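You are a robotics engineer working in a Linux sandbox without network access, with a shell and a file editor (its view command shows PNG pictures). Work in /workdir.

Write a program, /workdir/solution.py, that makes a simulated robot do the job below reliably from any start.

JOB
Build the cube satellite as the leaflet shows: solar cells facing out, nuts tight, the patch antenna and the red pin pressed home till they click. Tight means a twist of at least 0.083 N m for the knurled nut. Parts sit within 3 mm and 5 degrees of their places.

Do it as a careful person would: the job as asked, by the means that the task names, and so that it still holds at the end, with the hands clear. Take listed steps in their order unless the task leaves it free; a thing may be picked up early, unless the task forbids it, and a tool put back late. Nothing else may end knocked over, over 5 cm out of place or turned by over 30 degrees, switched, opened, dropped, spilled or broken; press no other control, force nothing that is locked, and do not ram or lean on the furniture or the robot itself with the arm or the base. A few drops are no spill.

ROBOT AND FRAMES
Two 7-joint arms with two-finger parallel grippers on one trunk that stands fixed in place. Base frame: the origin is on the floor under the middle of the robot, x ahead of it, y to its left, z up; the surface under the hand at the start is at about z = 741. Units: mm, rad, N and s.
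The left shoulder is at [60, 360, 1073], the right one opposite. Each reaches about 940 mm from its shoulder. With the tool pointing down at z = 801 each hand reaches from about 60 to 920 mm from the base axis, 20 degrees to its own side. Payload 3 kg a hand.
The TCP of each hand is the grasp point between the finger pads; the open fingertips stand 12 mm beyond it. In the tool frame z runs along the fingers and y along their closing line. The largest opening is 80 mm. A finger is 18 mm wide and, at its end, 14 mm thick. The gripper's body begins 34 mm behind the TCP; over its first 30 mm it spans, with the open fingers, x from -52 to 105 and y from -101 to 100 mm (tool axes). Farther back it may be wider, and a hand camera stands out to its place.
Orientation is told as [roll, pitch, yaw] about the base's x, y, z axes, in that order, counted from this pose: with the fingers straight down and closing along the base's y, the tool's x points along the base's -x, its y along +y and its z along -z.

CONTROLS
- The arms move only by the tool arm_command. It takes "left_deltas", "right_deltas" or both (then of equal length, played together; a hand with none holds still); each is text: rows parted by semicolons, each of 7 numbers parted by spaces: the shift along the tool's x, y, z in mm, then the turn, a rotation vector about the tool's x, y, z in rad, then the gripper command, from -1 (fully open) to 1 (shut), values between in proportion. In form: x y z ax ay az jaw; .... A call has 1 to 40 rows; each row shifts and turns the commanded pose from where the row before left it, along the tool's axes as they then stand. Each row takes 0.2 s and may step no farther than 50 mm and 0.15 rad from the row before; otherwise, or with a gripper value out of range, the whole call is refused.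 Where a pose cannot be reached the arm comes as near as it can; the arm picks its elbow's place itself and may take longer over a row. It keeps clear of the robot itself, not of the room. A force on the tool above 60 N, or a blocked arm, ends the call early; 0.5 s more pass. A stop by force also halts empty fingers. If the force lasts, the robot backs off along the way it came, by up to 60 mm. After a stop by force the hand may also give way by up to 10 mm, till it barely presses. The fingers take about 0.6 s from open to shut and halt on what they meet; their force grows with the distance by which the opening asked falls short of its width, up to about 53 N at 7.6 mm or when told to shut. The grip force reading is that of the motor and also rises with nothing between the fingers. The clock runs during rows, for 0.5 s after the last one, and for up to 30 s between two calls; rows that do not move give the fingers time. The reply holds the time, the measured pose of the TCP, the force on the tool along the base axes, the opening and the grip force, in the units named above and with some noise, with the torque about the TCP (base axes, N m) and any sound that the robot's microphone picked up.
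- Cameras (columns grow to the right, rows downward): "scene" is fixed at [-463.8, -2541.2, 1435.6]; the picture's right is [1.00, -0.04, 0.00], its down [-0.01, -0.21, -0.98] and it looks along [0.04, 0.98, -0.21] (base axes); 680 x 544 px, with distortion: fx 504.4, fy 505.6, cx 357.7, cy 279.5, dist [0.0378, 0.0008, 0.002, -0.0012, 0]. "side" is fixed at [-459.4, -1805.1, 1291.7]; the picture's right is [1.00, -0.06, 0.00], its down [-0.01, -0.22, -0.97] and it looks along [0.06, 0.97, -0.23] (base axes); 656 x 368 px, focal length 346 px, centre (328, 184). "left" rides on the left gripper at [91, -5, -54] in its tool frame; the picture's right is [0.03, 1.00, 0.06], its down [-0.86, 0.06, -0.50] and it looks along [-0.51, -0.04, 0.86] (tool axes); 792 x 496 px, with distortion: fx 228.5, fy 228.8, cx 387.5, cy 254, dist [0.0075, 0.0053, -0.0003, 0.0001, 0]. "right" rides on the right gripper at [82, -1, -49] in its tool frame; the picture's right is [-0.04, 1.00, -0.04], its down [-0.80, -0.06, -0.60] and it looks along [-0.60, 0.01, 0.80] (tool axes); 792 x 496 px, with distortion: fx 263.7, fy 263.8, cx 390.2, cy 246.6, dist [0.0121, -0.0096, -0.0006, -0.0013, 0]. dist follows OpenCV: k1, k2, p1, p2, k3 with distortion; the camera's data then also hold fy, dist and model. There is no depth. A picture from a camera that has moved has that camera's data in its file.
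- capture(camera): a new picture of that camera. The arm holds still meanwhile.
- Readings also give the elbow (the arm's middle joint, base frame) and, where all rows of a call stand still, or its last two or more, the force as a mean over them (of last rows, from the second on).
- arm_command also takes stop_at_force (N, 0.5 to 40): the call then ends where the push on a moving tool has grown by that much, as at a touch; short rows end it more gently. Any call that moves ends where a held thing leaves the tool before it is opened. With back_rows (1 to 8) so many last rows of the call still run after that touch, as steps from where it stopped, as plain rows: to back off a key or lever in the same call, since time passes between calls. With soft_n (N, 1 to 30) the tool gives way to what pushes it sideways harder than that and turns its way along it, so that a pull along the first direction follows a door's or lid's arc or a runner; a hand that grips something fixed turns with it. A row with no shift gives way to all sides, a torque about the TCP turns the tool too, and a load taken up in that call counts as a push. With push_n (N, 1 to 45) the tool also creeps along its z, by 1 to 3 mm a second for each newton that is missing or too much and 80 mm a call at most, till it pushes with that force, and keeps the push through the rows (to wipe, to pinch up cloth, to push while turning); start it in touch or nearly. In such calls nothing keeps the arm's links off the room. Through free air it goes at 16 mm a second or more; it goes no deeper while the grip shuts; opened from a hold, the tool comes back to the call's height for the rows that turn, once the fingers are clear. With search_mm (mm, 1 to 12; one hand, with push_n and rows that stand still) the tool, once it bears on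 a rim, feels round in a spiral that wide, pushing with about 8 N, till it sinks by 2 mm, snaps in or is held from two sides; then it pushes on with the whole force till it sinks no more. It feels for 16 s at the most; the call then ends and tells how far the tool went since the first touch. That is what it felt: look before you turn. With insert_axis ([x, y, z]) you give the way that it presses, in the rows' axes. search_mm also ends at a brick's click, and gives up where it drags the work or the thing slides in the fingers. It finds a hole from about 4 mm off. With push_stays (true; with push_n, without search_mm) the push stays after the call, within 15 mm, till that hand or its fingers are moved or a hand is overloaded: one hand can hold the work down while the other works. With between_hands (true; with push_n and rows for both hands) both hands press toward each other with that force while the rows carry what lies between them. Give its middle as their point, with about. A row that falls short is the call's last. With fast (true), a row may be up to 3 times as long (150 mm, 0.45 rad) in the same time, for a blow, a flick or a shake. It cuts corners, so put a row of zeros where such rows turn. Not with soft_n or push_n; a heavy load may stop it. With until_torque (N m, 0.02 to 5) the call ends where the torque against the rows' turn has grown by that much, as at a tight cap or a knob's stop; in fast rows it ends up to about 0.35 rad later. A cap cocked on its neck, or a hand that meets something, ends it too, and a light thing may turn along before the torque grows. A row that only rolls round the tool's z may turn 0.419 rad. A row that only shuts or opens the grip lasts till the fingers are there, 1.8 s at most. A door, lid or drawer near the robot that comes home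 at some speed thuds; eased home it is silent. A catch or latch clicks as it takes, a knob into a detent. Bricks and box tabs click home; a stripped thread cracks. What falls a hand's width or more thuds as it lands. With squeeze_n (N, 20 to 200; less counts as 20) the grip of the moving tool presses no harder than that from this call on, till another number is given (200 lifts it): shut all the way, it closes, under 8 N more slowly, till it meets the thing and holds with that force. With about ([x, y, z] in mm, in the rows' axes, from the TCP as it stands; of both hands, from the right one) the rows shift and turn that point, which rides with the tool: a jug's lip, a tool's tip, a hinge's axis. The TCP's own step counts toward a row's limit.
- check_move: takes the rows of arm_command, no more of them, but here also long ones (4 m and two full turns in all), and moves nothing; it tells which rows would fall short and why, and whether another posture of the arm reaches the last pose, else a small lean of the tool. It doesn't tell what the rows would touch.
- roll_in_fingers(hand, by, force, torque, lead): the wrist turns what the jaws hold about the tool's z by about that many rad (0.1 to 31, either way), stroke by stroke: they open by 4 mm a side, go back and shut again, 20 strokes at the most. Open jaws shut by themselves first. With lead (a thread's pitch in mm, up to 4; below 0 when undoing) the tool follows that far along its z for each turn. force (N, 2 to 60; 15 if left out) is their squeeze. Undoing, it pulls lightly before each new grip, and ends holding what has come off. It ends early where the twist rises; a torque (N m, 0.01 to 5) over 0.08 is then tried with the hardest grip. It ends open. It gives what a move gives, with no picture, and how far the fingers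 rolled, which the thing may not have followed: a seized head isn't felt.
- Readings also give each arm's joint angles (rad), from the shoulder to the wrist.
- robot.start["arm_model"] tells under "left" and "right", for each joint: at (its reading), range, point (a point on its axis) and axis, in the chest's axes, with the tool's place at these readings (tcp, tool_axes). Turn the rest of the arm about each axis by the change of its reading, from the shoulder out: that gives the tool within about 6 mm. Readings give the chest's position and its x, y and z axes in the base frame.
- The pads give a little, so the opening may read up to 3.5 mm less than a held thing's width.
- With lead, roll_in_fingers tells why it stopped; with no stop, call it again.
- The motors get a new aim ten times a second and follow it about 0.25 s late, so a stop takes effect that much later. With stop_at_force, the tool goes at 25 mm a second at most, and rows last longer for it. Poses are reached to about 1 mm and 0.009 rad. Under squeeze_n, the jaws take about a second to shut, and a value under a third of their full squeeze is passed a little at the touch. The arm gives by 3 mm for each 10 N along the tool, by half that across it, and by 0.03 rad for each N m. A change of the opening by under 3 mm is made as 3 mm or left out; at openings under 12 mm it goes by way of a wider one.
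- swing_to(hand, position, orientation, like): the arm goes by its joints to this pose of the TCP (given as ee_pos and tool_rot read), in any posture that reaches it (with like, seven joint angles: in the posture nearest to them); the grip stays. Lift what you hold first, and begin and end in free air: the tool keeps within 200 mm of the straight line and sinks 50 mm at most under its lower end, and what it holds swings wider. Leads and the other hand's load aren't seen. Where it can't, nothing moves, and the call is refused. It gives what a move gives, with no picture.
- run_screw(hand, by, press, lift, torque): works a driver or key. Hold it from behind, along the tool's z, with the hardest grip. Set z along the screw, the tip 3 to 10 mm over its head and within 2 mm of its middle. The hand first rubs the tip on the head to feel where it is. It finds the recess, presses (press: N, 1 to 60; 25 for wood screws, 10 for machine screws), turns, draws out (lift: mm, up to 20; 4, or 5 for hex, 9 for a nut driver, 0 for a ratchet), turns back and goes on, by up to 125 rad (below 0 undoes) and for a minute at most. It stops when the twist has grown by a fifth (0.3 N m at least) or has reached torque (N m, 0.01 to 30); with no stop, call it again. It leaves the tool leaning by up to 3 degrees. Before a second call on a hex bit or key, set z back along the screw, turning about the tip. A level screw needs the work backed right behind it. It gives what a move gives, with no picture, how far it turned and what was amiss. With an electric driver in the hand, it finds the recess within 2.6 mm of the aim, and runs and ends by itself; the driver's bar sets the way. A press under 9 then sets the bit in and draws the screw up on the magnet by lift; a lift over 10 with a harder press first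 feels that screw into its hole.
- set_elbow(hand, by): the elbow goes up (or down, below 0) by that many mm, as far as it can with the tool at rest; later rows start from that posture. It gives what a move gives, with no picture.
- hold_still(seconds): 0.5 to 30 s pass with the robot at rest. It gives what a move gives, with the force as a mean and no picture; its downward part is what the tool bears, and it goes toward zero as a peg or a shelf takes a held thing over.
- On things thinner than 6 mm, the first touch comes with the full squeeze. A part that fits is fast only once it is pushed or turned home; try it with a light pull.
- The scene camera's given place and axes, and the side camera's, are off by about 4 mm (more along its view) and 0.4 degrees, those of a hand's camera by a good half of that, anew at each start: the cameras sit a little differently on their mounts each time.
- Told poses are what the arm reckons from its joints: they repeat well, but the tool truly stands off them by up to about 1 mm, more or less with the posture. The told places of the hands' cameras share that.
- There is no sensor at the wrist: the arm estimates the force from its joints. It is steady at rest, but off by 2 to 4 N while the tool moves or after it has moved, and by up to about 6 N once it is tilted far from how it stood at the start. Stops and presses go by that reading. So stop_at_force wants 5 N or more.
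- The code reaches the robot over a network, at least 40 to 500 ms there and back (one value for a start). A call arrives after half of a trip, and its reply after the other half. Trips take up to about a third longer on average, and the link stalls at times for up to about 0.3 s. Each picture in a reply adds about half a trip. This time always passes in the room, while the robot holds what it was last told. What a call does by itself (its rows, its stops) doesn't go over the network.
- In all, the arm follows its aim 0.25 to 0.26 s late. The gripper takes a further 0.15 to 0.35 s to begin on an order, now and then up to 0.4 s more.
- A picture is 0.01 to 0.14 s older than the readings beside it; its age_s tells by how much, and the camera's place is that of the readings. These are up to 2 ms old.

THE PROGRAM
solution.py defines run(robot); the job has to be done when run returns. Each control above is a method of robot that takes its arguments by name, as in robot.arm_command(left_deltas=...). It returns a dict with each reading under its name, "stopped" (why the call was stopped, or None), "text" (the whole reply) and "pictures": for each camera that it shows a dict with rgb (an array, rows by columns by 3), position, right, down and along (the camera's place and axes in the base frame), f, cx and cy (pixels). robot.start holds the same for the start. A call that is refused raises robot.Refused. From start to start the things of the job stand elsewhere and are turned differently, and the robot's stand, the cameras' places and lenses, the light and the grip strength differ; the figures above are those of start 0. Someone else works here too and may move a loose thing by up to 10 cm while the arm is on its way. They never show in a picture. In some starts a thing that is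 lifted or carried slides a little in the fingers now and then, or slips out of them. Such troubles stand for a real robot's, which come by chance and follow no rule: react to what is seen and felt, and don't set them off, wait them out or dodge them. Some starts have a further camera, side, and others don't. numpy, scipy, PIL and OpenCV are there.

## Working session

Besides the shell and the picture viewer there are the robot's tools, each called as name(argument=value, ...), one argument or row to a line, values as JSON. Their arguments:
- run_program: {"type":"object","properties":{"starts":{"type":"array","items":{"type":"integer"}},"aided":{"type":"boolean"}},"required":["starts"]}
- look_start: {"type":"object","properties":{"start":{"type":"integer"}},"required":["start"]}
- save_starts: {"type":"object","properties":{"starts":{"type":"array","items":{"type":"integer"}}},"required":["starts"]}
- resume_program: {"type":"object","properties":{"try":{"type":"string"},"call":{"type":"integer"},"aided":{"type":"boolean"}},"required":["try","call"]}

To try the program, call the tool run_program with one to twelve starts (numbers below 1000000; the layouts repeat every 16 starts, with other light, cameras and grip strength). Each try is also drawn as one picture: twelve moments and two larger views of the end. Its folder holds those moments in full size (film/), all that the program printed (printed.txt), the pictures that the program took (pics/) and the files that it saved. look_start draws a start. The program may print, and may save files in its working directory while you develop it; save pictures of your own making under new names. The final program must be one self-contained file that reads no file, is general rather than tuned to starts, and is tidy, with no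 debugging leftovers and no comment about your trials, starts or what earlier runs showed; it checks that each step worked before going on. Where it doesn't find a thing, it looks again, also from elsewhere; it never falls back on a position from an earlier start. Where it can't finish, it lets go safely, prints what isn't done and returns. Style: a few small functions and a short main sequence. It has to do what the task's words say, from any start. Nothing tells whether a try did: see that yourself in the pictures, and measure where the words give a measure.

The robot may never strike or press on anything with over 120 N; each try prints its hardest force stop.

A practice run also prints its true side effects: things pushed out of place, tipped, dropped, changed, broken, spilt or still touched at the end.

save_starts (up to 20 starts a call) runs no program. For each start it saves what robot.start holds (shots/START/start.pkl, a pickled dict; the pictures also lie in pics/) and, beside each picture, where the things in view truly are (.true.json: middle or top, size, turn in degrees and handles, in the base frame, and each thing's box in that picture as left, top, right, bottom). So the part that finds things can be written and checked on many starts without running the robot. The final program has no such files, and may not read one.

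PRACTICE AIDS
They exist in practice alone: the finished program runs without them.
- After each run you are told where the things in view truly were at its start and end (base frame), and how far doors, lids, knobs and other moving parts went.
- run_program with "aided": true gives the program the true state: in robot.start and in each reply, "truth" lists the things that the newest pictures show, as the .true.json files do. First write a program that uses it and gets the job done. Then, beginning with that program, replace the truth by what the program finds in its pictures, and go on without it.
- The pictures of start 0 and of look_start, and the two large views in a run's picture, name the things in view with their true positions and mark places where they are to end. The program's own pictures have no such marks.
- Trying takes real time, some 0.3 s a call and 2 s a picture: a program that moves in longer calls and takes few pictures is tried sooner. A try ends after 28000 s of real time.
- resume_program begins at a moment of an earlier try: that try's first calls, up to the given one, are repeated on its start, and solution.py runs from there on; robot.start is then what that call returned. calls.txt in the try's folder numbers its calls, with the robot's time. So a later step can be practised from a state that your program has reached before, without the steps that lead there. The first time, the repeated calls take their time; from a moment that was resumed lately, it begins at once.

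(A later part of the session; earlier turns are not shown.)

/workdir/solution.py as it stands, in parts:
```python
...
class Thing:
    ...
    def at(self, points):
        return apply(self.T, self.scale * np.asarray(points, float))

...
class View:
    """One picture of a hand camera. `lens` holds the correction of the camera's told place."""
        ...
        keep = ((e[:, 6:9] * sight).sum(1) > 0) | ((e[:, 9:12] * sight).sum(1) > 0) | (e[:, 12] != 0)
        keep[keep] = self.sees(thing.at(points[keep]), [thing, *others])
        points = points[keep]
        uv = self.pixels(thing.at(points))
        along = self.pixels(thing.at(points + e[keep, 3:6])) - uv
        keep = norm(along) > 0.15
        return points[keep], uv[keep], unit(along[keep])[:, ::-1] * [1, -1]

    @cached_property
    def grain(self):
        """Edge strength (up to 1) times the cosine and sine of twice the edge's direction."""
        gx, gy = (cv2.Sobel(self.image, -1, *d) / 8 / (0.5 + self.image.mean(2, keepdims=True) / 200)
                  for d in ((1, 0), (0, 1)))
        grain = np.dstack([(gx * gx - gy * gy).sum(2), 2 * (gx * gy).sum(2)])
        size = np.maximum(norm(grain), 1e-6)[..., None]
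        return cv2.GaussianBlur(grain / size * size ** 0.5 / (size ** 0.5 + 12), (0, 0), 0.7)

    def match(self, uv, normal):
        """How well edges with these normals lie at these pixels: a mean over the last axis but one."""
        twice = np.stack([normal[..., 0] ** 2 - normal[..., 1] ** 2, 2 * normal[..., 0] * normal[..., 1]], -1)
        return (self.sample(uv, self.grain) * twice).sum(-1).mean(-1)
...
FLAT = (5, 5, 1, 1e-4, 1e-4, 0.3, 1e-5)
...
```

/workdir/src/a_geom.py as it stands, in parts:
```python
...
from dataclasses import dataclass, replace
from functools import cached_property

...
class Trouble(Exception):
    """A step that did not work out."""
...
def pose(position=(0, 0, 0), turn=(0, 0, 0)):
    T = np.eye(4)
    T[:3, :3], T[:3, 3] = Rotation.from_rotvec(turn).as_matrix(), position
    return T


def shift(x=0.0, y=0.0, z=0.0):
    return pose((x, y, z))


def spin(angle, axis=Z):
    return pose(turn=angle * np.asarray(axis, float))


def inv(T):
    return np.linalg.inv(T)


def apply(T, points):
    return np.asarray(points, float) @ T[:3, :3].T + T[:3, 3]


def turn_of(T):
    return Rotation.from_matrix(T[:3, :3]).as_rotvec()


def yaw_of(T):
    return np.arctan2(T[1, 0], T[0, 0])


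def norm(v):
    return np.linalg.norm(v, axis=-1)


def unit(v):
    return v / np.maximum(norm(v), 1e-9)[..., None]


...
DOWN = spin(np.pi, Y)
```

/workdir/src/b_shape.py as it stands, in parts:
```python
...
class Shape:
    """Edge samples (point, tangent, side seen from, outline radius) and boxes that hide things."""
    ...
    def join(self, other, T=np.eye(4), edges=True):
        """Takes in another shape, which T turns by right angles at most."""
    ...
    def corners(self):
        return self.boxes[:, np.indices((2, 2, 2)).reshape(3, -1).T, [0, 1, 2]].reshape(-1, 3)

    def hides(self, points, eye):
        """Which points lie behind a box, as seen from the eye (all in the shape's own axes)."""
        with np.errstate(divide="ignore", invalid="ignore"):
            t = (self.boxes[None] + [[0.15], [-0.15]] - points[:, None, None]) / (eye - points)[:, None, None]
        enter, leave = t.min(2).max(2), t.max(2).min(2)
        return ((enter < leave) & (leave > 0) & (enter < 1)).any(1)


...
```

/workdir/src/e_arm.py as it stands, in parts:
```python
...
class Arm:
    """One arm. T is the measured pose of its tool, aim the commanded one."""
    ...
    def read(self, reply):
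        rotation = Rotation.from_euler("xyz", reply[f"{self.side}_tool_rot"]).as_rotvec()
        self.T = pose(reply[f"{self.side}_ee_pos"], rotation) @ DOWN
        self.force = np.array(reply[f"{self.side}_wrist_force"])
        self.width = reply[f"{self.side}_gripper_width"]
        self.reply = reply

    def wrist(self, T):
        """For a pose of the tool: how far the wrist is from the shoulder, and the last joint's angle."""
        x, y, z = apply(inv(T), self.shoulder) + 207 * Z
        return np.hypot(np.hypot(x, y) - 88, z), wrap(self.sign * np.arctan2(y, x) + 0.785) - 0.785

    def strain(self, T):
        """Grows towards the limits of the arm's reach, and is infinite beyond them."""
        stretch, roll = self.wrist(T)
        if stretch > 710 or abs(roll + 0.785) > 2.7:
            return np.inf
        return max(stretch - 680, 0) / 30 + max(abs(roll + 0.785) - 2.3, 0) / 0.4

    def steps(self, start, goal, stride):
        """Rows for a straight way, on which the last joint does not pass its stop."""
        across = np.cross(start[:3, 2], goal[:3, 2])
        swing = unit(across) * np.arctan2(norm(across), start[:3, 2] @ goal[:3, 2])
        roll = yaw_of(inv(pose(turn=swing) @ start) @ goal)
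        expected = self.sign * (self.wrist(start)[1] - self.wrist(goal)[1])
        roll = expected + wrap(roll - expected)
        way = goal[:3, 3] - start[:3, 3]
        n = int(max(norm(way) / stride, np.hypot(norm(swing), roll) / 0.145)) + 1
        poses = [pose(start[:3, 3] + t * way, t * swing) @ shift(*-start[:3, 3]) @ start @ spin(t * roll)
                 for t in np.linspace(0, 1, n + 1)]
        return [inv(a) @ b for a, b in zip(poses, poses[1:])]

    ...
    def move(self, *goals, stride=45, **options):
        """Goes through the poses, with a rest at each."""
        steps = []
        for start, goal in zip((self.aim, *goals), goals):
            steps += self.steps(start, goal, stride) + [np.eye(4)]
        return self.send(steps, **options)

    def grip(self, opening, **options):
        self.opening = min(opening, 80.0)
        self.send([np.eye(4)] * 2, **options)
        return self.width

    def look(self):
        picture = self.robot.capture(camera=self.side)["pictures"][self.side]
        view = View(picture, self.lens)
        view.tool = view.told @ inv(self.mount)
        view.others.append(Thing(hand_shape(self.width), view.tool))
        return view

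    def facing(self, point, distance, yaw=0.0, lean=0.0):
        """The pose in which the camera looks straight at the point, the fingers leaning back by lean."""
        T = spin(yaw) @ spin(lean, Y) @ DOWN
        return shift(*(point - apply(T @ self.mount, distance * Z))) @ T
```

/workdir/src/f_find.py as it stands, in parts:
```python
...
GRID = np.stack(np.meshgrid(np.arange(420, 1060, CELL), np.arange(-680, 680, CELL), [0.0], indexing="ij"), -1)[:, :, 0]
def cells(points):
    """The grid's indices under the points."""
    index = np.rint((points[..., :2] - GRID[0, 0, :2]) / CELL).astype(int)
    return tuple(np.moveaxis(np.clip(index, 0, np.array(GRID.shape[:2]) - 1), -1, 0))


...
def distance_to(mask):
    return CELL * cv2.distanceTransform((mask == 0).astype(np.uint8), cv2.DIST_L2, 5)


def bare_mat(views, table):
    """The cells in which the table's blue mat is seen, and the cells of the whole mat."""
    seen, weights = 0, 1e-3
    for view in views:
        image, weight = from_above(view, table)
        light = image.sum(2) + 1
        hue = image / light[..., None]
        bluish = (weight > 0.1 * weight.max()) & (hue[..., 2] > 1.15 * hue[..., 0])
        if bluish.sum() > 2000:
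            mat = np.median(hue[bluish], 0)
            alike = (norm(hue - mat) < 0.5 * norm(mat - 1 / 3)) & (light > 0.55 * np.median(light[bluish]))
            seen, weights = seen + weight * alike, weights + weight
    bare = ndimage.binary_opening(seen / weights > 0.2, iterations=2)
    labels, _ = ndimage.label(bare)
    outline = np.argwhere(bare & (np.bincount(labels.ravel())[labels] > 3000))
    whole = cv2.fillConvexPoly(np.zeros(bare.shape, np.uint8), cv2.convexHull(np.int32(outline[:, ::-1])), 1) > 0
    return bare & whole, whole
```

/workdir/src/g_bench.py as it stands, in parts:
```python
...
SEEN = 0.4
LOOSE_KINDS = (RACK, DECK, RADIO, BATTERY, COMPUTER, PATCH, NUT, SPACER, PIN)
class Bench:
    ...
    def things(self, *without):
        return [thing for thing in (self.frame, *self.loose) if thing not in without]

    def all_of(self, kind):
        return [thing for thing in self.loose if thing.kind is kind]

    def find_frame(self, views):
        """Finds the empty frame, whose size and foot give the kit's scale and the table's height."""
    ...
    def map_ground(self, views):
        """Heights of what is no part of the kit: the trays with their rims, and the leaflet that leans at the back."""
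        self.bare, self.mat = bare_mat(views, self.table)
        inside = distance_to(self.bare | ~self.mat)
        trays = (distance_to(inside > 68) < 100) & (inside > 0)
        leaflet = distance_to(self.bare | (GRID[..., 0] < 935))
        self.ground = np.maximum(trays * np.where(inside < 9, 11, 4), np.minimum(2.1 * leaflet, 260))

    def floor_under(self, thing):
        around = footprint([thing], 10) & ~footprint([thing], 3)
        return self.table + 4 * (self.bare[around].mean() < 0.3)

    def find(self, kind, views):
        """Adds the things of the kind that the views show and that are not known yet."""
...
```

View /workdir/v/t.png

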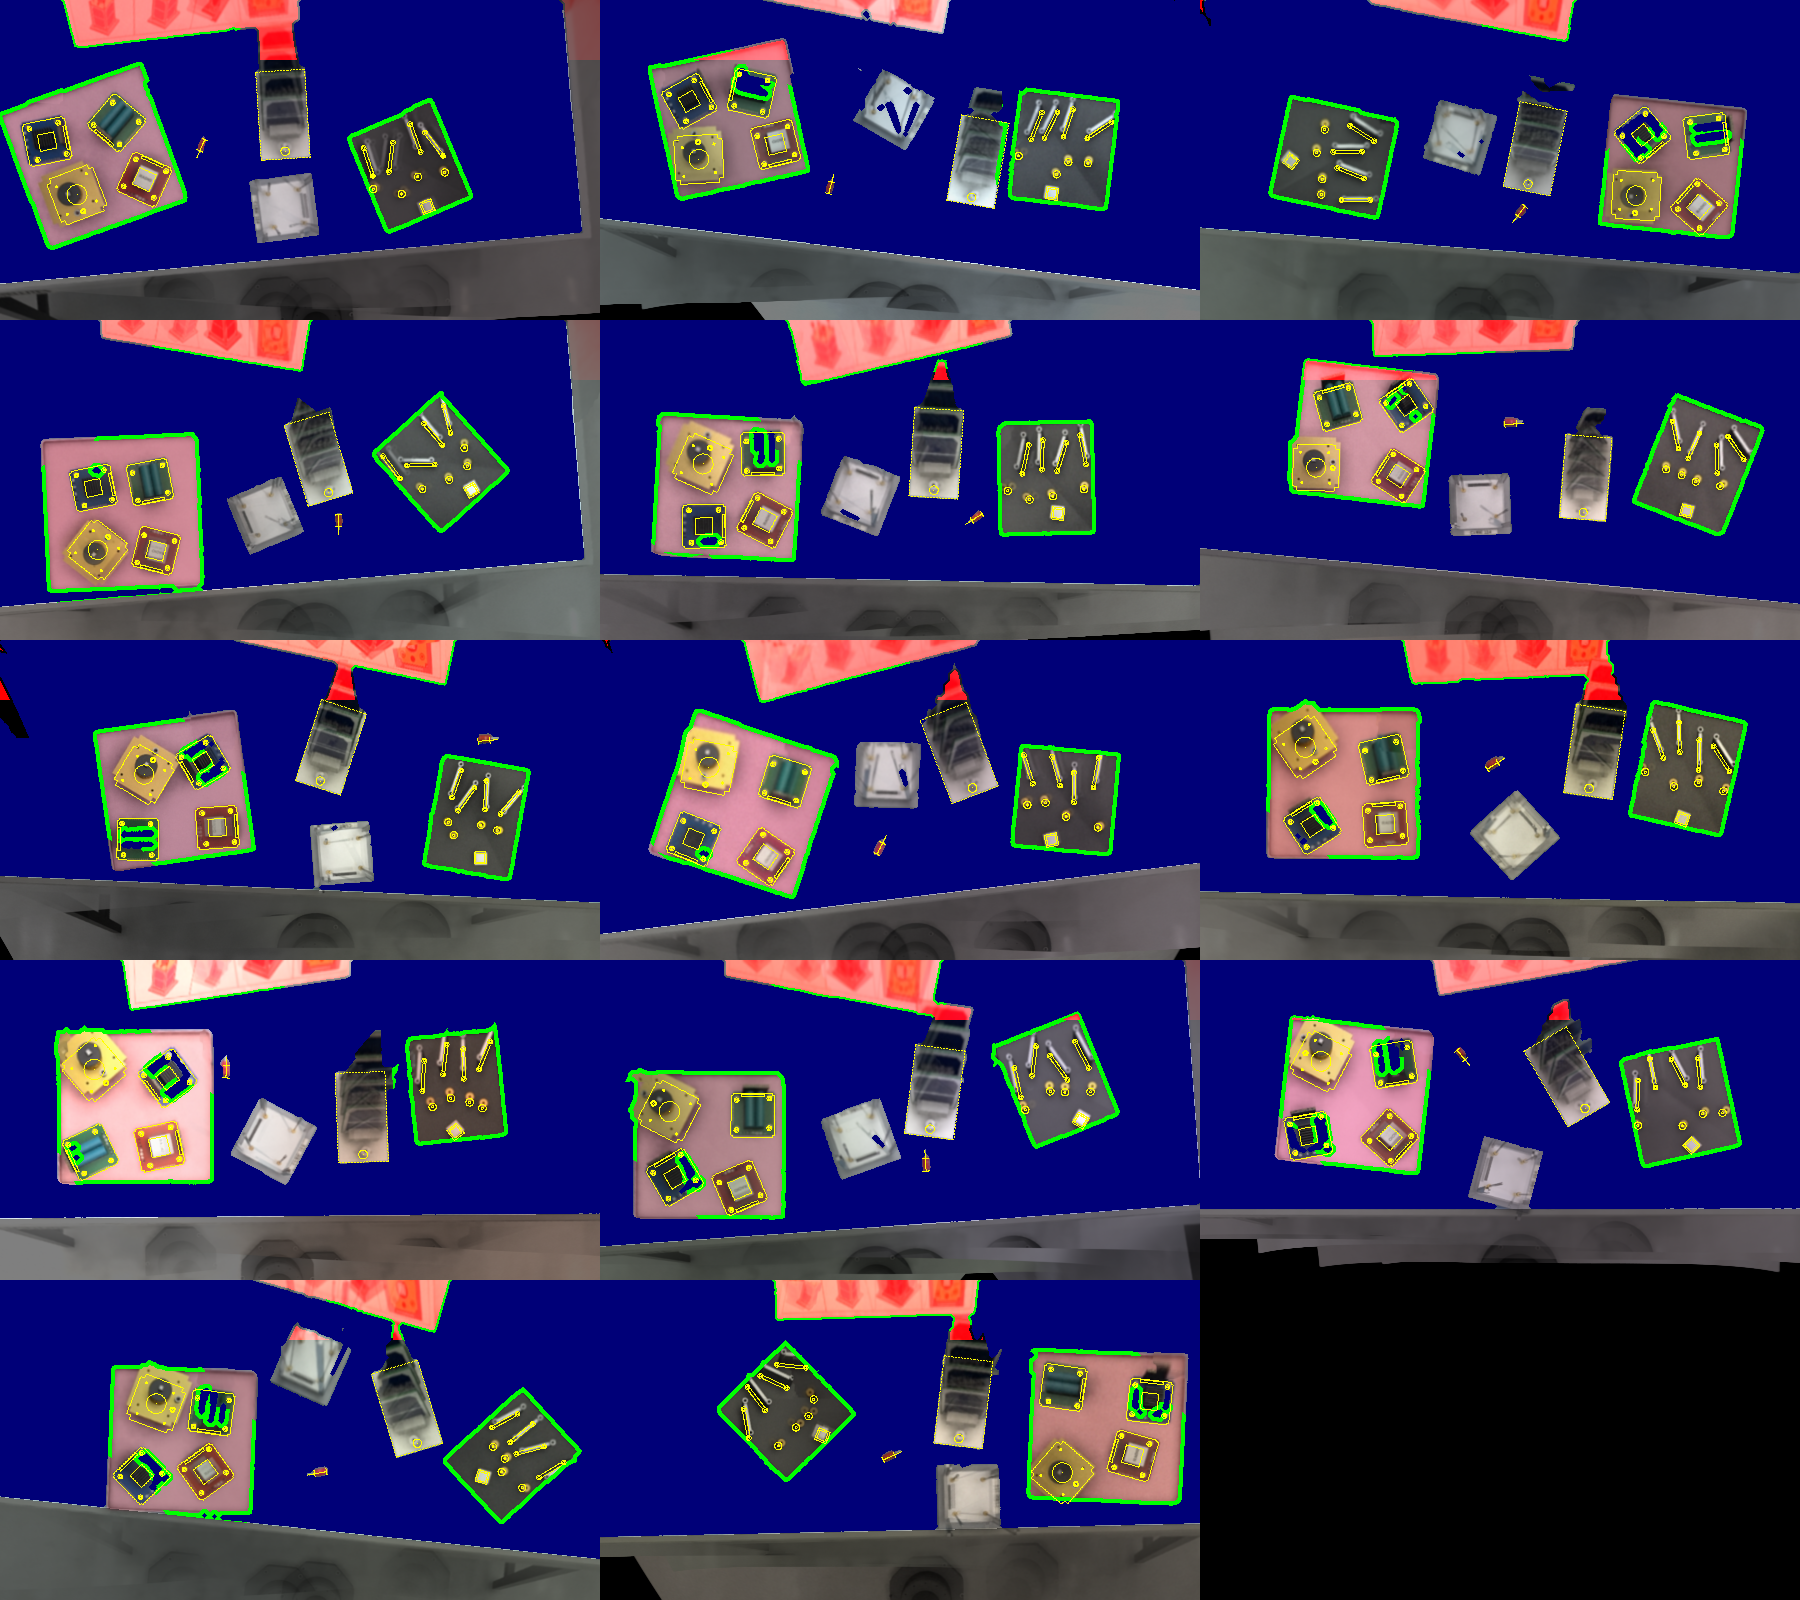

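```bash
cd /workdir && python3 - <<'E'
s=open('src/f_find.py').read()
a=s.index('    labels, _ = ndimage.label(bare)')
s=s[:a]+'''    labels, _ = ndimage.label(bare)
    bare &= np.bincount(labels.ravel())[labels] > 3000
    outline = cv2.convexHull(np.int32(np.argwhere(bare)[:, ::-1]))
    return bare, cv2.fillConvexPoly(np.zeros(bare.shape, np.uint8), outline, 1) > 0
'''
open('src/f_find.py','w').write(s)
s=open('src/g_bench.py').read()
a=s.index('        inside = distance_to(self.bare |'); b=s.index('    def floor_under')
s=s[:a]+'''        inside = distance_to(self.bare | ~self.mat & (GRID[..., 0] < 980))
        trays, leaflet = ((distance_to((inside > 68) & zone) < 100) & (inside > 0)
                          for zone in (GRID[..., 0] < 980, GRID[..., 0] >= 980))
        self.ground = np.where(trays, np.where(inside < 9, 11, 4), leaflet * np.minimum(2.1 * inside, 260))

    def place_of(self, seat):
        """A pose that is given in the frame's nominal axes, in the base's."""
        return self.frame.T @ pose(self.scale * seat[:3, 3], turn_of(seat))

    def room_under(self, points, things):
        """By how much the points could sink before one of them touches something."""
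        room = (points[:, 2] - self.table - self.ground[cells(points)]).min()
        for thing in things:
            local = thing.local(points[norm(points[:, :2] - thing.T[:2, 3]) < thing.shape.radius + 3])[:, None]
            low, high = thing.shape.boxes[:, 0], thing.shape.boxes[:, 1]
            over = ((local > low - 1.5) & (local < high + 1.5))[..., :2].all(2)
            room = np.min(thing.scale * (local - high)[..., 2][over], initial=room)
        return room

'''+s[b:]
open('src/g_bench.py','w').write(s)
s=open('src/b_shape.py').read()
s=s.replace('''    def hides(''','''    @cached_property
    def radius(self):
        return norm(self.corners[:, :2]).max()

    def hides(''')
s+='''

def lattice(xs, ys, zs):
    return np.stack(np.meshgrid(xs, ys, zs), -1).reshape(-1, 3).astype(float)


def hand_skin(opening):
    """Points on the fingers and on the underside of the hand and its camera, in tool axes."""
    finger = lattice(np.linspace(-9, 9, 6), np.linspace(0, 1, 7), np.linspace(-32, 12, 12))
    finger[:, 1] = opening / 2 + finger[:, 1] * (14 + 0.45 * np.maximum(-4 - finger[:, 2], 0))
    across = np.linspace(-101, 101, 52)
    return np.vstack([finger, finger * [1, -1, 1], lattice(range(-32, 33, 4), across, [-34]),
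                      lattice([-32, 32], across, range(-74, -34, 8)), lattice([-52], range(-32, 33, 4), [-50, -66]),
                      lattice(range(36, 113, 4), range(-32, 33, 4), [-34])])
'''
open('src/b_shape.py','w').write(s)
s=open('src/e_arm.py').read()
s=s.replace('''    def steps(''','''    def within_reach(self, T):
        """The pose, drawn towards the shoulder as far as need be."""
        while self.wrist(T)[0] > 710:
            T = shift(*5 * unit(self.shoulder - T[:3, 3])[:2]) @ T
        return T

    def steps(''')
s=s.replace('''    def grip(''','''    def settle(self, goal, point, tolerance):
        """Comes to the pose again and again, till the tool's point stands that near its place across."""
        for _ in range(10):
            self.move(goal, stride=15)
            if norm((apply(self.T, point) - apply(goal, point))[:2]) < tolerance:
                return
            self.move(shift(z=2) @ goal @ pose((1.5, 1.5, 0), (0.012, 0.012, 0.05)))
            tolerance *= 1.1
        self.move(goal)

    def grip(''')
open('src/e_arm.py','w').write(s)
E
cat > src/h_plan.py <<'E'


# ---------------------------------------------------------------- the leaflet's steps, and how to take the parts

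@dataclass
class Step:
    """seats: equally good end poses in the frame's axes. entry: how far above them the part first meets its guide."""
    kind: Kind
    seats: list
    entry: float


def threaded(kind, z, x=0.0, y=0.0):
    turns = min(kind.turns[1], 12)
    return Step(kind, [shift(x, y, z) @ spin(2 * np.pi * k / turns) for k in range(turns)], ROD_TIP - z)


def storey(board, z):
    return [threaded(board, z), threaded(SPACER, z + 1.7, -33, 0), threaded(SPACER, z + 1.7, 33, 4)]


STACK = [*storey(BATTERY, 20.3), *storey(COMPUTER, 50), threaded(RADIO, 79.7)]
WALLS = [Step(PANEL, [turn @ shift(0, -47.1, 16.1)], RAIL_TOP - 16.1) for turn in QUARTERS]
TOP = [threaded(DECK, 81.4), *(threaded(NUT, 111.1, x, y) for x, y in RODS),
       Step(PIN, [shift(0, -36, 120.8) @ spin(2 * yaw) @ spin(np.pi / 2, Y) @ shift(z=-7) for yaw in ROUND], 18),
       Step(PATCH, [shift(z=123.9) @ turn for turn in QUARTERS], 6.5)]
GAP = 4.0


@dataclass
class Grip:
    """tool: the tool's pose in the part's axes. goal: the part's pose at the end."""
    arm: Arm
    part: Thing
    tool: np.ndarray
    width: float
    goal: np.ndarray
    cost: float

    @cached_property
    def skin(self):
        return hand_skin(self.width + 2 * GAP)


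def grips(arms, part, goals):
    """The ways within reach to take the part and bring it to one of the goals, the easiest first."""
    found = []
    for (x, y, tips, yaw, width), half, lean in product(part.kind.grips, (0, np.pi), np.radians(range(-45, 46, 9))):
        place = part.scale * np.array([x, y, tips]) + (12 * np.cos(lean) + 9 * abs(np.sin(lean))) * Z
        tool = shift(*place) @ spin(yaw + half) @ spin(lean, Y) @ DOWN
        for arm in arms:
            cost = 10 * abs(lean) + np.hypot(x, y) / 10 + arm.strain(part.T @ tool)
            for goal in goals if np.isfinite(cost) else []:
                end = goal @ tool
                total = cost + arm.strain(end) + 10 * (1 + end[2, 2]) + arm.wrist(part.T @ tool)[0] / 1000
                found.append(Grip(arm, part, tool, part.scale * width, goal, total))
    return sorted((grip for grip in found if np.isfinite(grip.cost)), key=lambda grip: grip.cost)


def best_grip(bench, arms, part, goals, lift=0.0):
    """The easiest grip with room for the hand, both at the part and that far above the goal."""
    for grip in grips(arms, part, goals):
        others = bench.things(part)
        if (bench.room_under(apply(part.T @ grip.tool, grip.skin), [part, *others]) > 1
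                and bench.room_under(apply(grip.goal @ grip.tool, grip.skin), others) > -lift):
            return grip
    return None
E
sed -i 's/^from functools import cached_property/from functools import cached_property\nfrom itertools import product/' src/a_geom.py
cat > src/i_job.py <<'E'


# ---------------------------------------------------------------- the job

class Builder:
    def __init__(self, robot):
        self.robot, self.bench = robot, Bench()
        self.arms = [Arm(robot, side) for side in ("left", "right")]

    def park(self, arm):
        home = shift(420, 480 * arm.sign, 1080) @ DOWN
        if norm((arm.aim - home)[:3, 3]) > 5:
            arm.move(arm.within_reach(shift(z=max(1000 - arm.aim[2, 3], 0)) @ arm.aim), home)

    def travel(self, arm, goal, load=None):
        """Up, over everything on the table and down to the goal, with the other arm out of the way."""
        self.park(self.arms[arm is self.arms[0]])
        points = np.vstack([hand_skin(80)] + ([load.at(load.shape.corners)] if load else []))
        hang = max(-(points @ T[2, :3]).min() for T in (arm.aim, goal))
        height = (self.bench.table if self.bench.frame else 755) + 160 + hang
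        tops = [arm.within_reach(shift(z=height - T[2, 3]) @ T) for T in (arm.aim, goal) if T[2, 3] < height]
        if not arm.move(*tops, goal):
            raise Trouble("the arm did not get to its goal")

    def overview(self, arm):
        views = []
        for y, distance in (350, 340), (70, 360):
            self.travel(arm, arm.within_reach(arm.facing(np.array([725, y * arm.sign, 741]), distance, lean=0.33)))
            views.append(arm.look())
        return views

    def circle(self, arm):
        """Views of the frame from several sides."""
        views, middle = [], self.bench.frame.at(60 * Z)
        ahead = np.arctan2(*(middle - arm.shoulder)[1::-1])
        for yaw, lean, distance in (0, 0.45, 240), (-1.2, 0, 230), (0, 0, 230), (1.2, 0, 230), (0, -0.35, 290):
            T = arm.facing(middle, distance, ahead + yaw, lean)
            self.travel(arm, arm.within_reach(shift(z=max(self.bench.table + 180 - T[2, 3], 0)) @ T))
            views.append(arm.look())
        return views

    def survey(self):
        """Finds the frame, corrects the cameras' places on it, and finds all the rest."""
        bench, views, rounds = self.bench, [], []
        for arm in self.arms:
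            views += [arm.view_of(self.robot.start), *self.overview(arm)]
        if not bench.find_frame(views[:3]) and not bench.find_frame(views[3:]):
            raise Trouble("the frame is not to be seen")
        for arm in self.arms[::-1]:
            around = self.circle(arm)
            rounds.append((around, fit(bench.frame, around, (5, 5, 8, 1e-4, 1e-4, 0.05, 0.02), FAR + 3 * NEAR,
                                       lens_spread=(2.5, 0.005))))
        for _, frame in rounds:
            frame.T[2, 3], frame.scale = np.mean([(one.T[2, 3], one.scale) for _, one in rounds], 0) if frame is rounds[0][1] else (rounds[0][1].T[2, 3], rounds[0][1].scale)
        for around, frame in rounds:
            bench.frame = fit(frame, around, (2, 2, 1e-3, 1e-4, 1e-4, 0.02, 1e-5), 2 * NEAR, lens_spread=(2.5, 0.005))
        bench.map_ground(views)
        for kind in LOOSE_KINDS:
            bench.find(kind, views)

    def follow(self, thing, view, spread=FLAT, reaches=FAR):
        """Updates the thing's pose from a new view; tells whether it is there."""
        others = self.bench.things(thing)
        tries = [fit(thing, [view], spread, rounds, others) for rounds in (NEAR, reaches)]
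        best = max(tries, key=lambda one: one.support)
        if best.support > SEEN:
            thing.T = best.T
        return best.support > SEEN

    def take(self, grip):
        """Takes the part; returns it in the tool's axes."""
        arm, part = grip.arm, grip.part
        arm.opening = min(grip.width + 30, 80)
        self.travel(arm, shift(z=45) @ part.T @ grip.tool)
        if not self.follow(part, arm.look()):
            raise Trouble(f"the {part.kind.name} is no longer there")
        goal = part.T @ grip.tool
        arm.grip(grip.width + 2 * GAP)
        arm.settle(shift(z=25) @ goal, 0 * Z, 0.6)
        if not arm.move(goal, stop_at_force=10):
            raise Trouble(f"the fingers met something at the {part.kind.name}")
        held = inv(arm.T) @ part.T
        if not -4 < arm.grip(0) - grip.width < 2:
            raise Trouble(f"the {part.kind.name} is not in the fingers")
        self.bench.loose.remove(part)
        return replace(part, T=held)

    def inspect(self, arm, load):
        """Sees how the load sits in the fingers and where the frame is."""
        view = arm.look()
        seen = fit(replace(load, T=view.tool @ load.T), [view], (1, 1, 0.3, 0.005, 0.005, 0.02, 1e-5), FAR[1:],
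                   axes=view.tool[:3, :3])
        load.T = inv(view.tool) @ seen.T
        view.others.append(seen)
        if not self.follow(self.bench.frame, view, (2, 2, 1e-3, 1e-4, 1e-4, 0.03, 1e-5)):
            raise Trouble("the frame is no longer there")

    def mount(self, step):
        bench = self.bench
        goals = [bench.place_of(seat) for seat in step.seats]
        entry = bench.scale * step.entry
        choices = [best_grip(bench, self.arms, part, goals, entry - 15) for part in bench.all_of(step.kind)]
        grip = min(filter(None, choices), key=lambda one: one.cost)
        arm, seat = grip.arm, next(seat for seat, goal in zip(step.seats, goals) if goal is grip.goal)
        load = self.take(grip)

        def tool_at(lift):
            return shift(z=lift) @ bench.place_of(seat) @ inv(load.T)

        self.travel(arm, tool_at(entry + 20), load)
        self.inspect(arm, load)
        arm.settle(tool_at(entry + 4), load.T[:3, 3], 0.4)
        lowest = max(3 - bench.room_under(apply(tool_at(0), grip.skin), bench.things()), 0)
        arm.move(tool_at(lowest), stop_at_force=8)
        arm.grip(grip.width + 2 * GAP)
        arm.move(tool_at(entry + 20))
        arm.grip(80)
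        fit(replace(load, T=bench.place_of(seat)), [arm.look()], (1, 1, 3, 0.01, 0.01, 0.02, 1e-5), others=[bench.frame])
        bench.frame.shape.join(step.kind.shape, seat, edges=False)
        bench.used.append(step.kind)
E
python3 - <<'E'
s=open('/workdir/src/e_arm.py').read()
s=s.replace('''    def look(self):
        picture = self.robot.capture(camera=self.side)["pictures"][self.side]
        view = View(picture, self.lens)
''','''    def look(self):
        return self.view_of(self.robot.capture(camera=self.side))

    def view_of(self, reply):
        view = View(reply["pictures"][self.side], self.lens)
''')
open('/workdir/src/e_arm.py','w').write(s)
E
cat > x/log.py <<'E'
# ---- development wrapper: logs calls, views and fits; saves/restores state for resume
import pickle,base64,zlib,traceback,sys,time as _time
np.set_printoptions(suppress=True,precision=2,linewidth=200)
KINDS={k.name:k for k in(FRAME,PANEL,*LOOSE_KINDS)}
LOG={'views':[],'fits':[]}; _out=[]; NCALL=[0]; TRUTH=[[]]
def say(*a): _out.append(' '.join(str(x) for x in a))
class Spy:
    def __init__(s,r): s.r=r; s.start=r.start; s.Refused=r.Refused
    def __getattr__(s,name):
        def call(**kw):
            r=getattr(s.r,name)(**kw); NCALL[0]+=1; s.last=r
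            if r.get('truth'): TRUTH[0]=r['truth']
            if name!='capture':
                side=kw.get('hand') or('left' if 'left_deltas' in kw else 'right'); o={k:v for k,v in kw.items() if 'deltas' not in k and k!='hand'}
                extra=[l for l in r['text'].split('\n') if l and not l.startswith(('left_','right_','time_s','chest','truth'))]
                say('#%d'%NCALL[0],side[0],name[:4],o or '',np.array(r[side+'_ee_pos']),'F',np.array(r[side+'_wrist_force']),'Tz',r[side+'_ft_torque'][2],'w',r[side+'_gripper_width'],r[side+'_finger_force'],' | '.join(extra)[:400])
            return r
        return call
_view_of=Arm.view_of
def view_of(self,reply):
    v=_view_of(self,reply); v.id=len(LOG['views']); p=dict(reply['pictures'][self.side]); p['rgb']=cv2.imencode('.jpg',np.ascontiguousarray(p['rgb'][...,::-1]),[cv2.IMWRITE_JPEG_QUALITY,96,cv2.IMWRITE_JPEG_SAMPLING_FACTOR,cv2.IMWRITE_JPEG_SAMPLING_FACTOR_444])[1]
    LOG['views'].append(dict(pic=p,side=self.side,tool=v.tool,width=self.width,call=NCALL[0],truth=reply.get('truth'),lens=self.lens)); say('#%d'%NCALL[0],'view',v.id,self.side); return v
Arm.view_of=view_of
_fit=fit
def pack(t): return dict(kind=t.kind.name if t.kind else None,T=t.T.copy(),scale=t.scale,support=t.support,shape=None if t.kind and t.shape is t.kind.shape else(t.shape.edges,t.shape.boxes))
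def unpack(d):
    k=KINDS.get(d['kind']); s=Shape()
    if d['shape'] is None: s=k.shape
    else: s.edges,s.boxes=d['shape']
    return Thing(s,d['T'],d['scale'],k,d['support'])
def fit(thing,views,*a,**kw):
    r=_fit(thing,views,*a,**kw); f=sys._getframe(1)
    while f.f_code.co_name.startswith('<'): f=f.f_back
    who=f.f_code.co_name
    if not who.startswith('find'):
        e=inv(thing.T)@r.T; LOG['fits'].append(dict(who=who,given=pack(thing),thing=pack(r),views=[v.id for v in views],others=[pack(t) for t in views[-1].others[1:]]))
        say('   fit',len(LOG['fits'])-1,who,r.kind.name if r.kind else '',[v.id for v in views],'sup %.2f'%r.support,'at',r.T[:3,3],'%.1f'%np.degrees(yaw_of(r.T)),'moved',e[:3,3],np.degrees(turn_of(e)))
    return r
Arm.call_number=NCALL
STATES={}
def keep(b,label):
    B=b.bench; d={k:v for k,v in B.__dict__.items() if k not in('frame','loose','used')}
    if d.get('ground') is not None: d['ground']=d['ground'].astype(np.int16)
    STATES[NCALL[0]]=zlib.compress(pickle.dumps(dict(label=label,frame=pack(B.frame),loose=[pack(t) for t in B.loose],used=[k.name for k in B.used],rest=d,arms=[{k:getattr(a,k) for k in('lens','aim','mount','opening')} for a in b.arms])))
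    say('=== STATE',label,'call',NCALL[0],'t',b.arms[0].reply['time_s'],b.arms[1].reply['time_s'],'real %.0f'%(_time.time()-_T0))
def begin(robot):
    robot=Spy(robot)
    if not STATE: return Builder(robot)
    s=pickle.loads(zlib.decompress(base64.b64decode(STATE))); NCALL[0]=STATE_CALL
    robot.start=dict(robot.start,pictures={k:dict(rgb=np.zeros((8,8,3),np.uint8),position=Z,right=X,down=Y,along=Z,f=1,cx=0,cy=0) for k in('left','right')})
    b=Builder(robot); B=b.bench; B.__dict__.update(s['rest']); B.frame=unpack(s['frame']); B.loose=[unpack(t) for t in s['loose']]; B.used=[KINDS[k] for k in s['used']]
    for a,d in zip(b.arms,s['arms']): a.__dict__.update(d)
    return b
def truth(*names):
    for t in TRUTH[0]:
        if any(n in t['name'] for n in names): say('   true',t['name'],t['centre'],t['yaw'],t['tilt'],t['foot_top_z'])
_T0=_time.time()
def run(robot):
    try: main(begin(robot))
    except Exception: say(traceback.format_exc()[-900:]); print(_out[-1][-300:])
    open('log.txt','w').write('\n'.join(_out)+'\n'); pickle.dump(LOG,open('log.pkl','wb')); pickle.dump(STATES,open('states.pkl','wb'))
E
cat > mk.py <<'E'
import glob,sys,pickle,base64
# usage: mk.py [x/main.py [rundir call]]   (no args: clean final program)
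s=''.join(open(f).read() for f in sorted(glob.glob('/workdir/src/*.py')))
if len(sys.argv)>1:
    st=None; call=0
    if len(sys.argv)>3:
        call=int(sys.argv[3]); st=base64.b64encode(pickle.load(open(glob.glob(f'/workdir/runs/{sys.argv[2]}*/states.pkl')[0],'rb'))[call]).decode()
    s+='\n\nSTATE=%r\nSTATE_CALL=%d\n'%(st,call)+open('/workdir/x/log.py').read()+open(sys.argv[1]).read()
open('/workdir/solution.py','w').write(s)
E
cat > x/m1.py <<'E'
def main(b):
    b.survey(); say('table',b.bench.table,'size',b.bench.scale*130,[a.lens[:3,3] for a in b.arms]); keep(b,'survey')
    for i,step in enumerate(STACK):
        b.mount(step); truth(step.kind.name,'frame'); keep(b,'stack%d'%i)
E
python3 mk.py x/m1.py && python3 -c "import solution"
```

```text
(no output)
```

run_program(
  starts=[0],
  aided=true,
)

```text
start 0: the program ran to its end; ended at 356 s after 248 calls; force stops 0; side effects: none; picture: runs/010_start0/film.png
truly, at the start (base frame, mm): satellite frame middle [645.0, -115.0, 804.0], turned 92.0 degrees; battery board middle [829.0, 164.0, 759.0], turned -17.0 degrees; spacer bar middle [718.0, -256.0, 759.0], turned -68.0 degrees; spacer bar middle [726.0, -283.0, 759.0], turned -68.0 degrees; computer board middle [681.0, 295.0, 759.0], turned 168.0 degrees; spacer bar middle [731.0, -333.0, 759.0], turned 94.0 degrees; spacer bar middle [702.0, -382.0, 759.0], turned 117.0 degrees; radio board middle [675.0, 128.0, 753.0], turned 116.0 degrees; antenna deck middle [812.0, 284.0, 769.0], turned 80.0 degrees; solar panel middle [818.0, -105.0, 792.0], turned -99.0 degrees; solar panel middle [852.0, -110.0, 792.0], turned -99.0 degrees; solar panel middle [886.0, -116.0, 792.0], turned -99.0 degrees; solar panel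 middle [919.0, -121.0, 792.0], turned -99.0 degrees; knurled nut middle [654.0, -253.0, 754.0], turned -36.0 degrees; knurled nut middle [642.0, -310.0, 754.0], turned 131.0 degrees; knurled nut middle [663.0, -342.0, 754.0], turned -165.0 degrees
truly, at the end (base frame, mm): satellite frame middle [647.0, -115.0, 804.0], turned 93.0 degrees; battery board middle [647.0, -115.0, 777.0], turned 93.0 degrees; spacer bar middle [718.0, -256.0, 759.0], turned -68.0 degrees; spacer bar middle [641.0, -82.0, 778.0], turned -87.0 degrees; computer board middle [647.0, -114.0, 806.0], turned 93.0 degrees; spacer bar middle [649.0, -147.0, 808.0], turned 93.0 degrees; spacer bar middle [649.0, -147.0, 778.0], turned 92.0 degrees; radio board middle [675.0, 128.0, 753.0], turned 116.0 degrees; antenna deck middle [812.0, 284.0, 769.0], turned 80.0 degrees; solar panel middle [818.0, -105.0, 792.0], turned -99.0 degrees; solar panel middle [852.0, -110.0, 792.0], turned -99.0 degrees; solar panel middle [886.0, -116.0, 792.0], turned -99.0 degrees; solar panel middle [919.0, -121.0, 792.0], turned -99.0 degrees; knurled nut middle [654.0, -253.0, 754.0], turned -36.0 degrees; knurled nut middle [642.0, -310.0, 754.0], turned 131.0 degrees; knurled nut middle [663.0, -342.0, 754.0], turned -165.0 degrees
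  ~~~~^^^^^^^^^^^^^^
  File "solution.py", line 1027, in main
    b.mount(step); truth(step.kind.name,'frame'); keep(b,'stack%d'%i)
    ~~~~~~~^^^^^^
  File "solution.py", line 941, in mount
    grip = min(filter(None, choices), key=lambda one: one.cost)
ValueError: min() iterable argument is empty
```

```bash
cd /workdir && grep -n "STATE\|^table" runs/010_start0/log.txt; awk '/STATE survey/,/STATE stack1/' runs/010_start0/log.txt | cut -c1-210 | sed 's/joints allow a turn[^|]*//g'
```

```text
38:table 741.4807296232359 size 125.89460484575909 [array([ 2.73, -1.1 ,  3.48]), array([ 0.07,  1.5 , -2.82])]
39:=== STATE survey call 31 t 57.1 41.8 real 62
96:=== STATE stack0 call 79 t 137.3 41.8 real 111
135:=== STATE stack1 call 106 t 142.3 177.0 real 137
185:=== STATE stack2 call 144 t 142.3 222.2 real 172
249:=== STATE stack3 call 199 t 291.8 226.5 real 217
310:=== STATE stack4 call 248 t 298.4 355.8 real 265
=== STATE survey call 31 t 57.1 41.8 real 62
#32 l arm_  [839.1 202.  825.3] F [0.4 1.3 2.2] Tz -0.14 w 34.6 0.1 left 
#33 view 16 left
   fit 4 follow battery board [16] sup 0.31 at [828.34 164.1  745.31] -17.8 moved [ 0.76 -0.07 -0.06] [ 0.   -0.   -0.05]
   fit 5 follow battery board [16] sup 0.68 at [829.68 163.83 745.29] -17.3 moved [ 2.12  0.08 -0.09] [ 0.   -0.    0.46]
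#34 l arm_  [839.1 202.1 825.4] F [0.5 1.3 2.2] Tz -0.13 w 12.6 0.0 left 
#35 l arm_  [840.9 202.2 805.3] F [-0.5  1.8  2.8] Tz -0.04 w 12.6 0.0 left 
#36 l arm_  [842.1 199.8 807.9] F [0.3 2.  2.2] Tz -0.19 w 12.6 0.1 left 
#37 l arm_  [841.  202.5 805.3] F [0.5 0.  2.4] Tz -0.01 w 12.6 0.1 left 
#38 l arm_  [842.  200.2 807.7] F [0.2 0.6 2.7] Tz -0.04 w 12.6 0.0 left 
#39 l arm_  [841.2 201.6 805. ] F [-0.3  0.8  2.9] Tz -0.08 w 12.6 0.0 left 
#40 l arm_  [842.7 200.4 807.4] F [0.5 0.2 2. ] Tz -0.06 w 12.6 0.2 left 
#41 l arm_  [840.9 202.3 805.4] F [ 0.6 -0.2  2.5] Tz -0.03 w 12.6 0.1 left 
#42 l arm_  [841.8 199.5 807.3] F [0.1 0.3 1.3] Tz -0.02 w 12.6 0.0 left 
#43 l arm_  [841.  201.7 805.2] F [0.  0.2 1.9] Tz -0.1 w 12.6 0.0 left 
#44 l arm_  [841.9 199.8 808. ] F [ 0.2 -0.1  2.7] Tz -0.1 w 12.6 0.1 left 
#45 l arm_  [840.8 201.9 805.3] F [-0.4  0.3  2.3] Tz -0.02 w 12.6 0.1 left 
#46 l arm_  [842.6 200.  807.7] F [ 0.5 -0.4  2.2] Tz -0.07 w 12.6 0.0 left 
#47 l arm_  [841.1 202.2 805. ] F [0.6 0.6 1.8] Tz -0.14 w 12.6 0.1 left 
#48 l arm_  [842.  199.7 807.4] F [0.2 0.5 1.3] Tz -0.14 w 12.6 0.1 left 
#49 l arm_  [841.4 201.9 805.2] F [0.  0.  1.1] Tz -0.05 w 12.6 0.0 left 
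#50 l arm_ {'stop_at_force': 10} [841.1 201.9 779.9] F [-0.2  0.4  1.4] Tz -0.11 w 12.6 0.1 left 
#51 l arm_  [841.2 201.8 780. ] F [-0.2  0.8  1. ] Tz -0.12 w 4.8 53.2 left 
#52 l arm_  [ 604.8 -115.1  919.7] F [0.7 0.3 0.9] Tz 0.0 w 4.8 53.3 left 
#53 view 17 left
   fit 6 inspect battery board [17] sup 0.36 at [ 643.1  -113.71  884.86] 91.1 moved [ 0.13  1.43 -0.03] [-0.   -0.03  0.17]
   fit 7 follow frame [17] sup 0.79 at [ 645.02 -115.37  741.48] 91.5 moved [-0.49 -0.06  0.  ] [ 0.  -0.   0.1]
   fit 8 follow frame [17] sup 0.79 at [ 645.02 -115.37  741.48] 91.5 moved [-0.49 -0.06  0.  ] [ 0.  -0.   0.1]
#54 l arm_  [ 606.7 -115.6  903.8] F [ 0.1 -0.1  1.6] Tz 0.07 w 4.8 52.6 left 
#55 l arm_  [ 608.2 -113.6  905.8] F [-0.1  0.3  1. ] Tz -0.02 w 4.8 52.9 left 
#56 l arm_  [ 606.7 -115.2  904.2] F [-0.2  0.3  0.7] Tz 0.06 w 4.8 53.1 left 
#57 l arm_  [ 607.7 -114.   905.9] F [ 0.9 -0.3  1.3] Tz 0.07 w 4.8 53.2 left 
#58 l arm_  [ 606.4 -115.6  903.7] F [-0.2 -0.4  1.3] Tz 0.03 w 4.8 53.0 left 
#59 l arm_  [ 607.5 -113.8  906.2] F [-0.4 -0.8  0.6] Tz 0.09 w 4.8 53.0 left 
#60 l arm_  [ 606.6 -115.2  904.2] F [0.  0.2 1. ] Tz 0.04 w 4.8 52.6 left 
#61 l arm_  [ 607.8 -114.   905.8] F [-0.5  0.2  0.9] Tz 0.01 w 4.8 52.8 left 
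#62 l arm_  [ 606.6 -115.8  903.7] F [-0.4 -0.4  0.3] Tz 0.01 w 4.8 53.2 left 
#63 l arm_  [ 607.7 -113.9  906.6] F [0.4 0.2 1.3] Tz 0.04 w 4.8 52.4 left 
#64 l arm_  [ 606.3 -115.2  903.4] F [ 1.2 -0.6  0.7] Tz 0.05 w 4.8 53.3 left 
#65 l arm_  [ 608.  -113.7  905.9] F [ 1.  -0.6  0.7] Tz 0.07 w 4.8 53.4 left 
#66 l arm_  [ 606.3 -114.8  904.1] F [0.7 0.  0.9] Tz 0.16 w 4.8 52.8 left 
#67 l arm_  [ 608.  -113.7  906. ] F [0.6 0.4 1.1] Tz -0.02 w 4.8 53.2 left 
#68 l arm_  [ 606.2 -115.1  903.6] F [1.1 0.3 1.5] Tz 0.02 w 4.8 53.0 left 
#69 l arm_  [ 607.4 -113.5  906. ] F [1.1 0.2 1.8] Tz 0.03 w 4.8 52.8 left 
#70 l arm_  [ 606.2 -115.2  904.2] F [ 0.9 -0.2  1.6] Tz 0.08 w 4.8 52.7 left 
#71 l arm_  [ 608.  -113.7  906.2] F [ 0.4 -1.   0.1] Tz 0.01 w 4.8 53.0 left 
#72 l arm_  [ 606.5 -115.4  903.5] F [ 0.7 -1.5 -0.1] Tz -0.04 w 4.8 53.1 left 
#73 l arm_  [ 607.6 -114.3  906. ] F [ 0.4 -1.1 -0.2] Tz 0.01 w 4.8 53.1 left 
#74 l arm_  [ 606.7 -115.1  904. ] F [ 0.4 -0.2  0.6] Tz 0.09 w 4.8 52.7 left 
#75 l arm_ {'stop_at_force': 8} [ 606.  -115.1  839. ] F [-0.4 -0.1  0.1] Tz 0.03 w 4.8 53.2 left 
#76 l arm_  [ 606.1 -115.1  839.2] F [-0.5  0.6  1.5] Tz 0.0 w 12.8 0.0 left 
#77 l arm_  [ 606.2 -115.2  920.4] F [-0.2 -0.2  2.6] Tz -0.03 w 12.8 0.1 left 
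#78 l arm_  [ 606.1 -115.3  920. ] F [-0.2 -0.2  2.6] Tz 0.03 w 80.0 0.0 left 
#79 view 18 left
   fit 9 mount battery board [18] sup 0.67 at [ 644.63 -115.48  762.04] 91.2 moved [-0.1   0.39  0.9 ] [ 0.06 -0.05 -0.23]
   true satellite frame [645.0, -115.0, 804.0] 92.0 0 [741.0, 866.0]
   true battery board [645.0, -115.0, 777.0] 91.0 0 [763.0, 791.0]
=== STATE stack0 call 79 t 137.3 41.8 real 111
#80 l arm_  [ 420.2  481.6 1080. ] F [ 0.1 -0.2  2.1] Tz -0.05 w 80.0 0.0 left 
#81 r arm_  [ 702.5 -380.7  812.4] F [ 1.5 -0.5  1.7] Tz -0.06 w 35.5 0.1 right 
#82 view 19 right
   fit 10 follow spacer bar [19] sup 0.84 at [ 701.64 -381.94  745.08] 117.1 moved [-0.59  0.72 -0.1 ] [ 0.   -0.    0.33]
   fit 11 follow spacer bar [19] sup 0.86 at [ 701.6  -381.96  745.08] 117.1 moved [-0.59  0.77 -0.1 ] [ 0.   -0.    0.32]
#83 r arm_  [ 702.4 -380.7  812.4] F [ 1.6 -0.4  1.6] Tz -0.06 w 13.4 0.1 right 
#84 r arm_  [ 702.3 -381.5  792.4] F [-0.2 -1.4  1.3] Tz -0.03 w 13.4 0.0 right 
#85 r arm_  [ 700.6 -380.6  794.9] F [ 0.7 -0.5  0.1] Tz 0.03 w 13.4 0.0 right 
#86 r arm_  [ 702.6 -380.8  792.2] F [ 1.4 -1.2 -0.2] Tz 0.1 w 13.4 0.0 right 
#87 r arm_  [ 700.6 -380.9  794.2] F [-0.1 -1.8  0.1] Tz -0.03 w 13.4 0.1 right 
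#88 r arm_  [ 702.3 -381.2  792.4] F [ 1.  -1.3 -0.8] Tz -0.07 w 13.4 0.0 right 
#89 r arm_  [ 700.2 -380.7  794.3] F [ 1.4 -1.8 -1.2] Tz -0.03 w 13.4 0.0 right 
#90 r arm_  [ 702.5 -381.6  792.1] F [ 0.4 -0.6  1.2] Tz 0.07 w 13.4 0.0 right 
#91 r arm_  [ 700.3 -381.5  794.5] F [-0.2 -2.2 -1.2] Tz -0.02 w 13.4 0.1 right 
#92 r arm_  [ 702.3 -381.5  792.4] F [ 0.2 -0.5  0.4] Tz 0.05 w 13.4 0.0 right 
#93 r arm_ {'stop_at_force': 10} [ 702.3 -381.3  766.9] F [-0.7 -2.9  1.1] Tz 0.04 w 13.4 0.1 right 
#94 r arm_  [ 702.3 -381.3  767. ] F [-0.7 -2.8  1.3] Tz 0.03 w 5.0 53.5 right 
#95 r arm_  [ 648.2 -146.1  907. ] F [-0.3 -0.2 -1.5] Tz 0.02 w 5.0 52.9 right 
#96 view 20 right
   fit 12 inspect spacer bar [20] sup 0.51 at [ 646.   -146.41  885.09] 91.0 moved [ 0.19  1.04 -0.17] [-0.06  0.02 -0.48]
   fit 13 follow frame [20] sup 0.51 at [ 644.73 -115.01  741.48] 91.5 moved [ 0.36  0.28 -0.  ] [0.   0.   0.06]
   fit 14 follow frame [20] sup 0.49 at [ 644.68 -114.94  741.48] 91.6 moved [ 0.44  0.32 -0.  ] [0.   0.   0.13]
#97 r arm_  [ 647.8 -146.   892. ] F [ 1.1 -2.8  1.3] Tz 0.08 w 5.0 52.6 right 
#98 r arm_  [ 647.  -145.3  894.2] F [ 0.8 -0.6  1.2] Tz 0.04 w 5.0 53.2 right 
#99 r arm_  [ 648.  -146.4  891.5] F [ 0.4 -1.6 -0.8] Tz 0.1 w 5.0 53.0 right 
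#100 r arm_  [ 647.1 -145.5  893.9] F [-0.2 -2.   0.6] Tz -0.02 w 5.0 53.1 right 
#101 r arm_  [ 647.9 -146.5  891.8] F [ 1.2 -1.7  1. ] Tz 0.07 w 5.0 53.4 right 
#102 r arm_ {'stop_at_force': 8} [ 647.8 -146.8  835. ] F [ 1.  -1.6  2.4] Tz 0.07 w 5.0 52.8 right 
#103 r arm_  [ 647.8 -146.8  835.1] F [ 1.1 -1.6  2.8] Tz 0.07 w 14.1 0.1 right 
#104 r arm_  [ 648.3 -146.6  907.7] F [-0.1 -0.4  0.4] Tz 0.07 w 14.1 0.0 right 
#105 r arm_  [ 648.3 -146.6  907.6] F [-0.4 -0.5  0.3] Tz 0.08 w 79.5 0.0 right 
#106 view 21 right
   fit 15 mount spacer bar [21] sup 0.63 at [ 646.51 -146.97  765.91] 91.6 moved [-0.03 -0.93  3.12] [ 0.17 -0.    0.06]
   true satellite frame [646.0, -115.0, 804.0] 92.0 0 [741.0, 866.0]
   true spacer bar [718.0, -256.0, 759.0] -68.0 0 [745.0, 773.0]
   true spacer bar [726.0, -283.0, 759.0] -68.0 0 [745.0, 773.0]
   true spacer bar [731.0, -333.0, 759.0] 94.0 0 [745.0, 773.0]
   true spacer bar [648.0, -147.0, 778.0] 92.0 0 [765.0, 792.0]
=== STATE stack1 call 106 t 142.3 177.0 real 137
```

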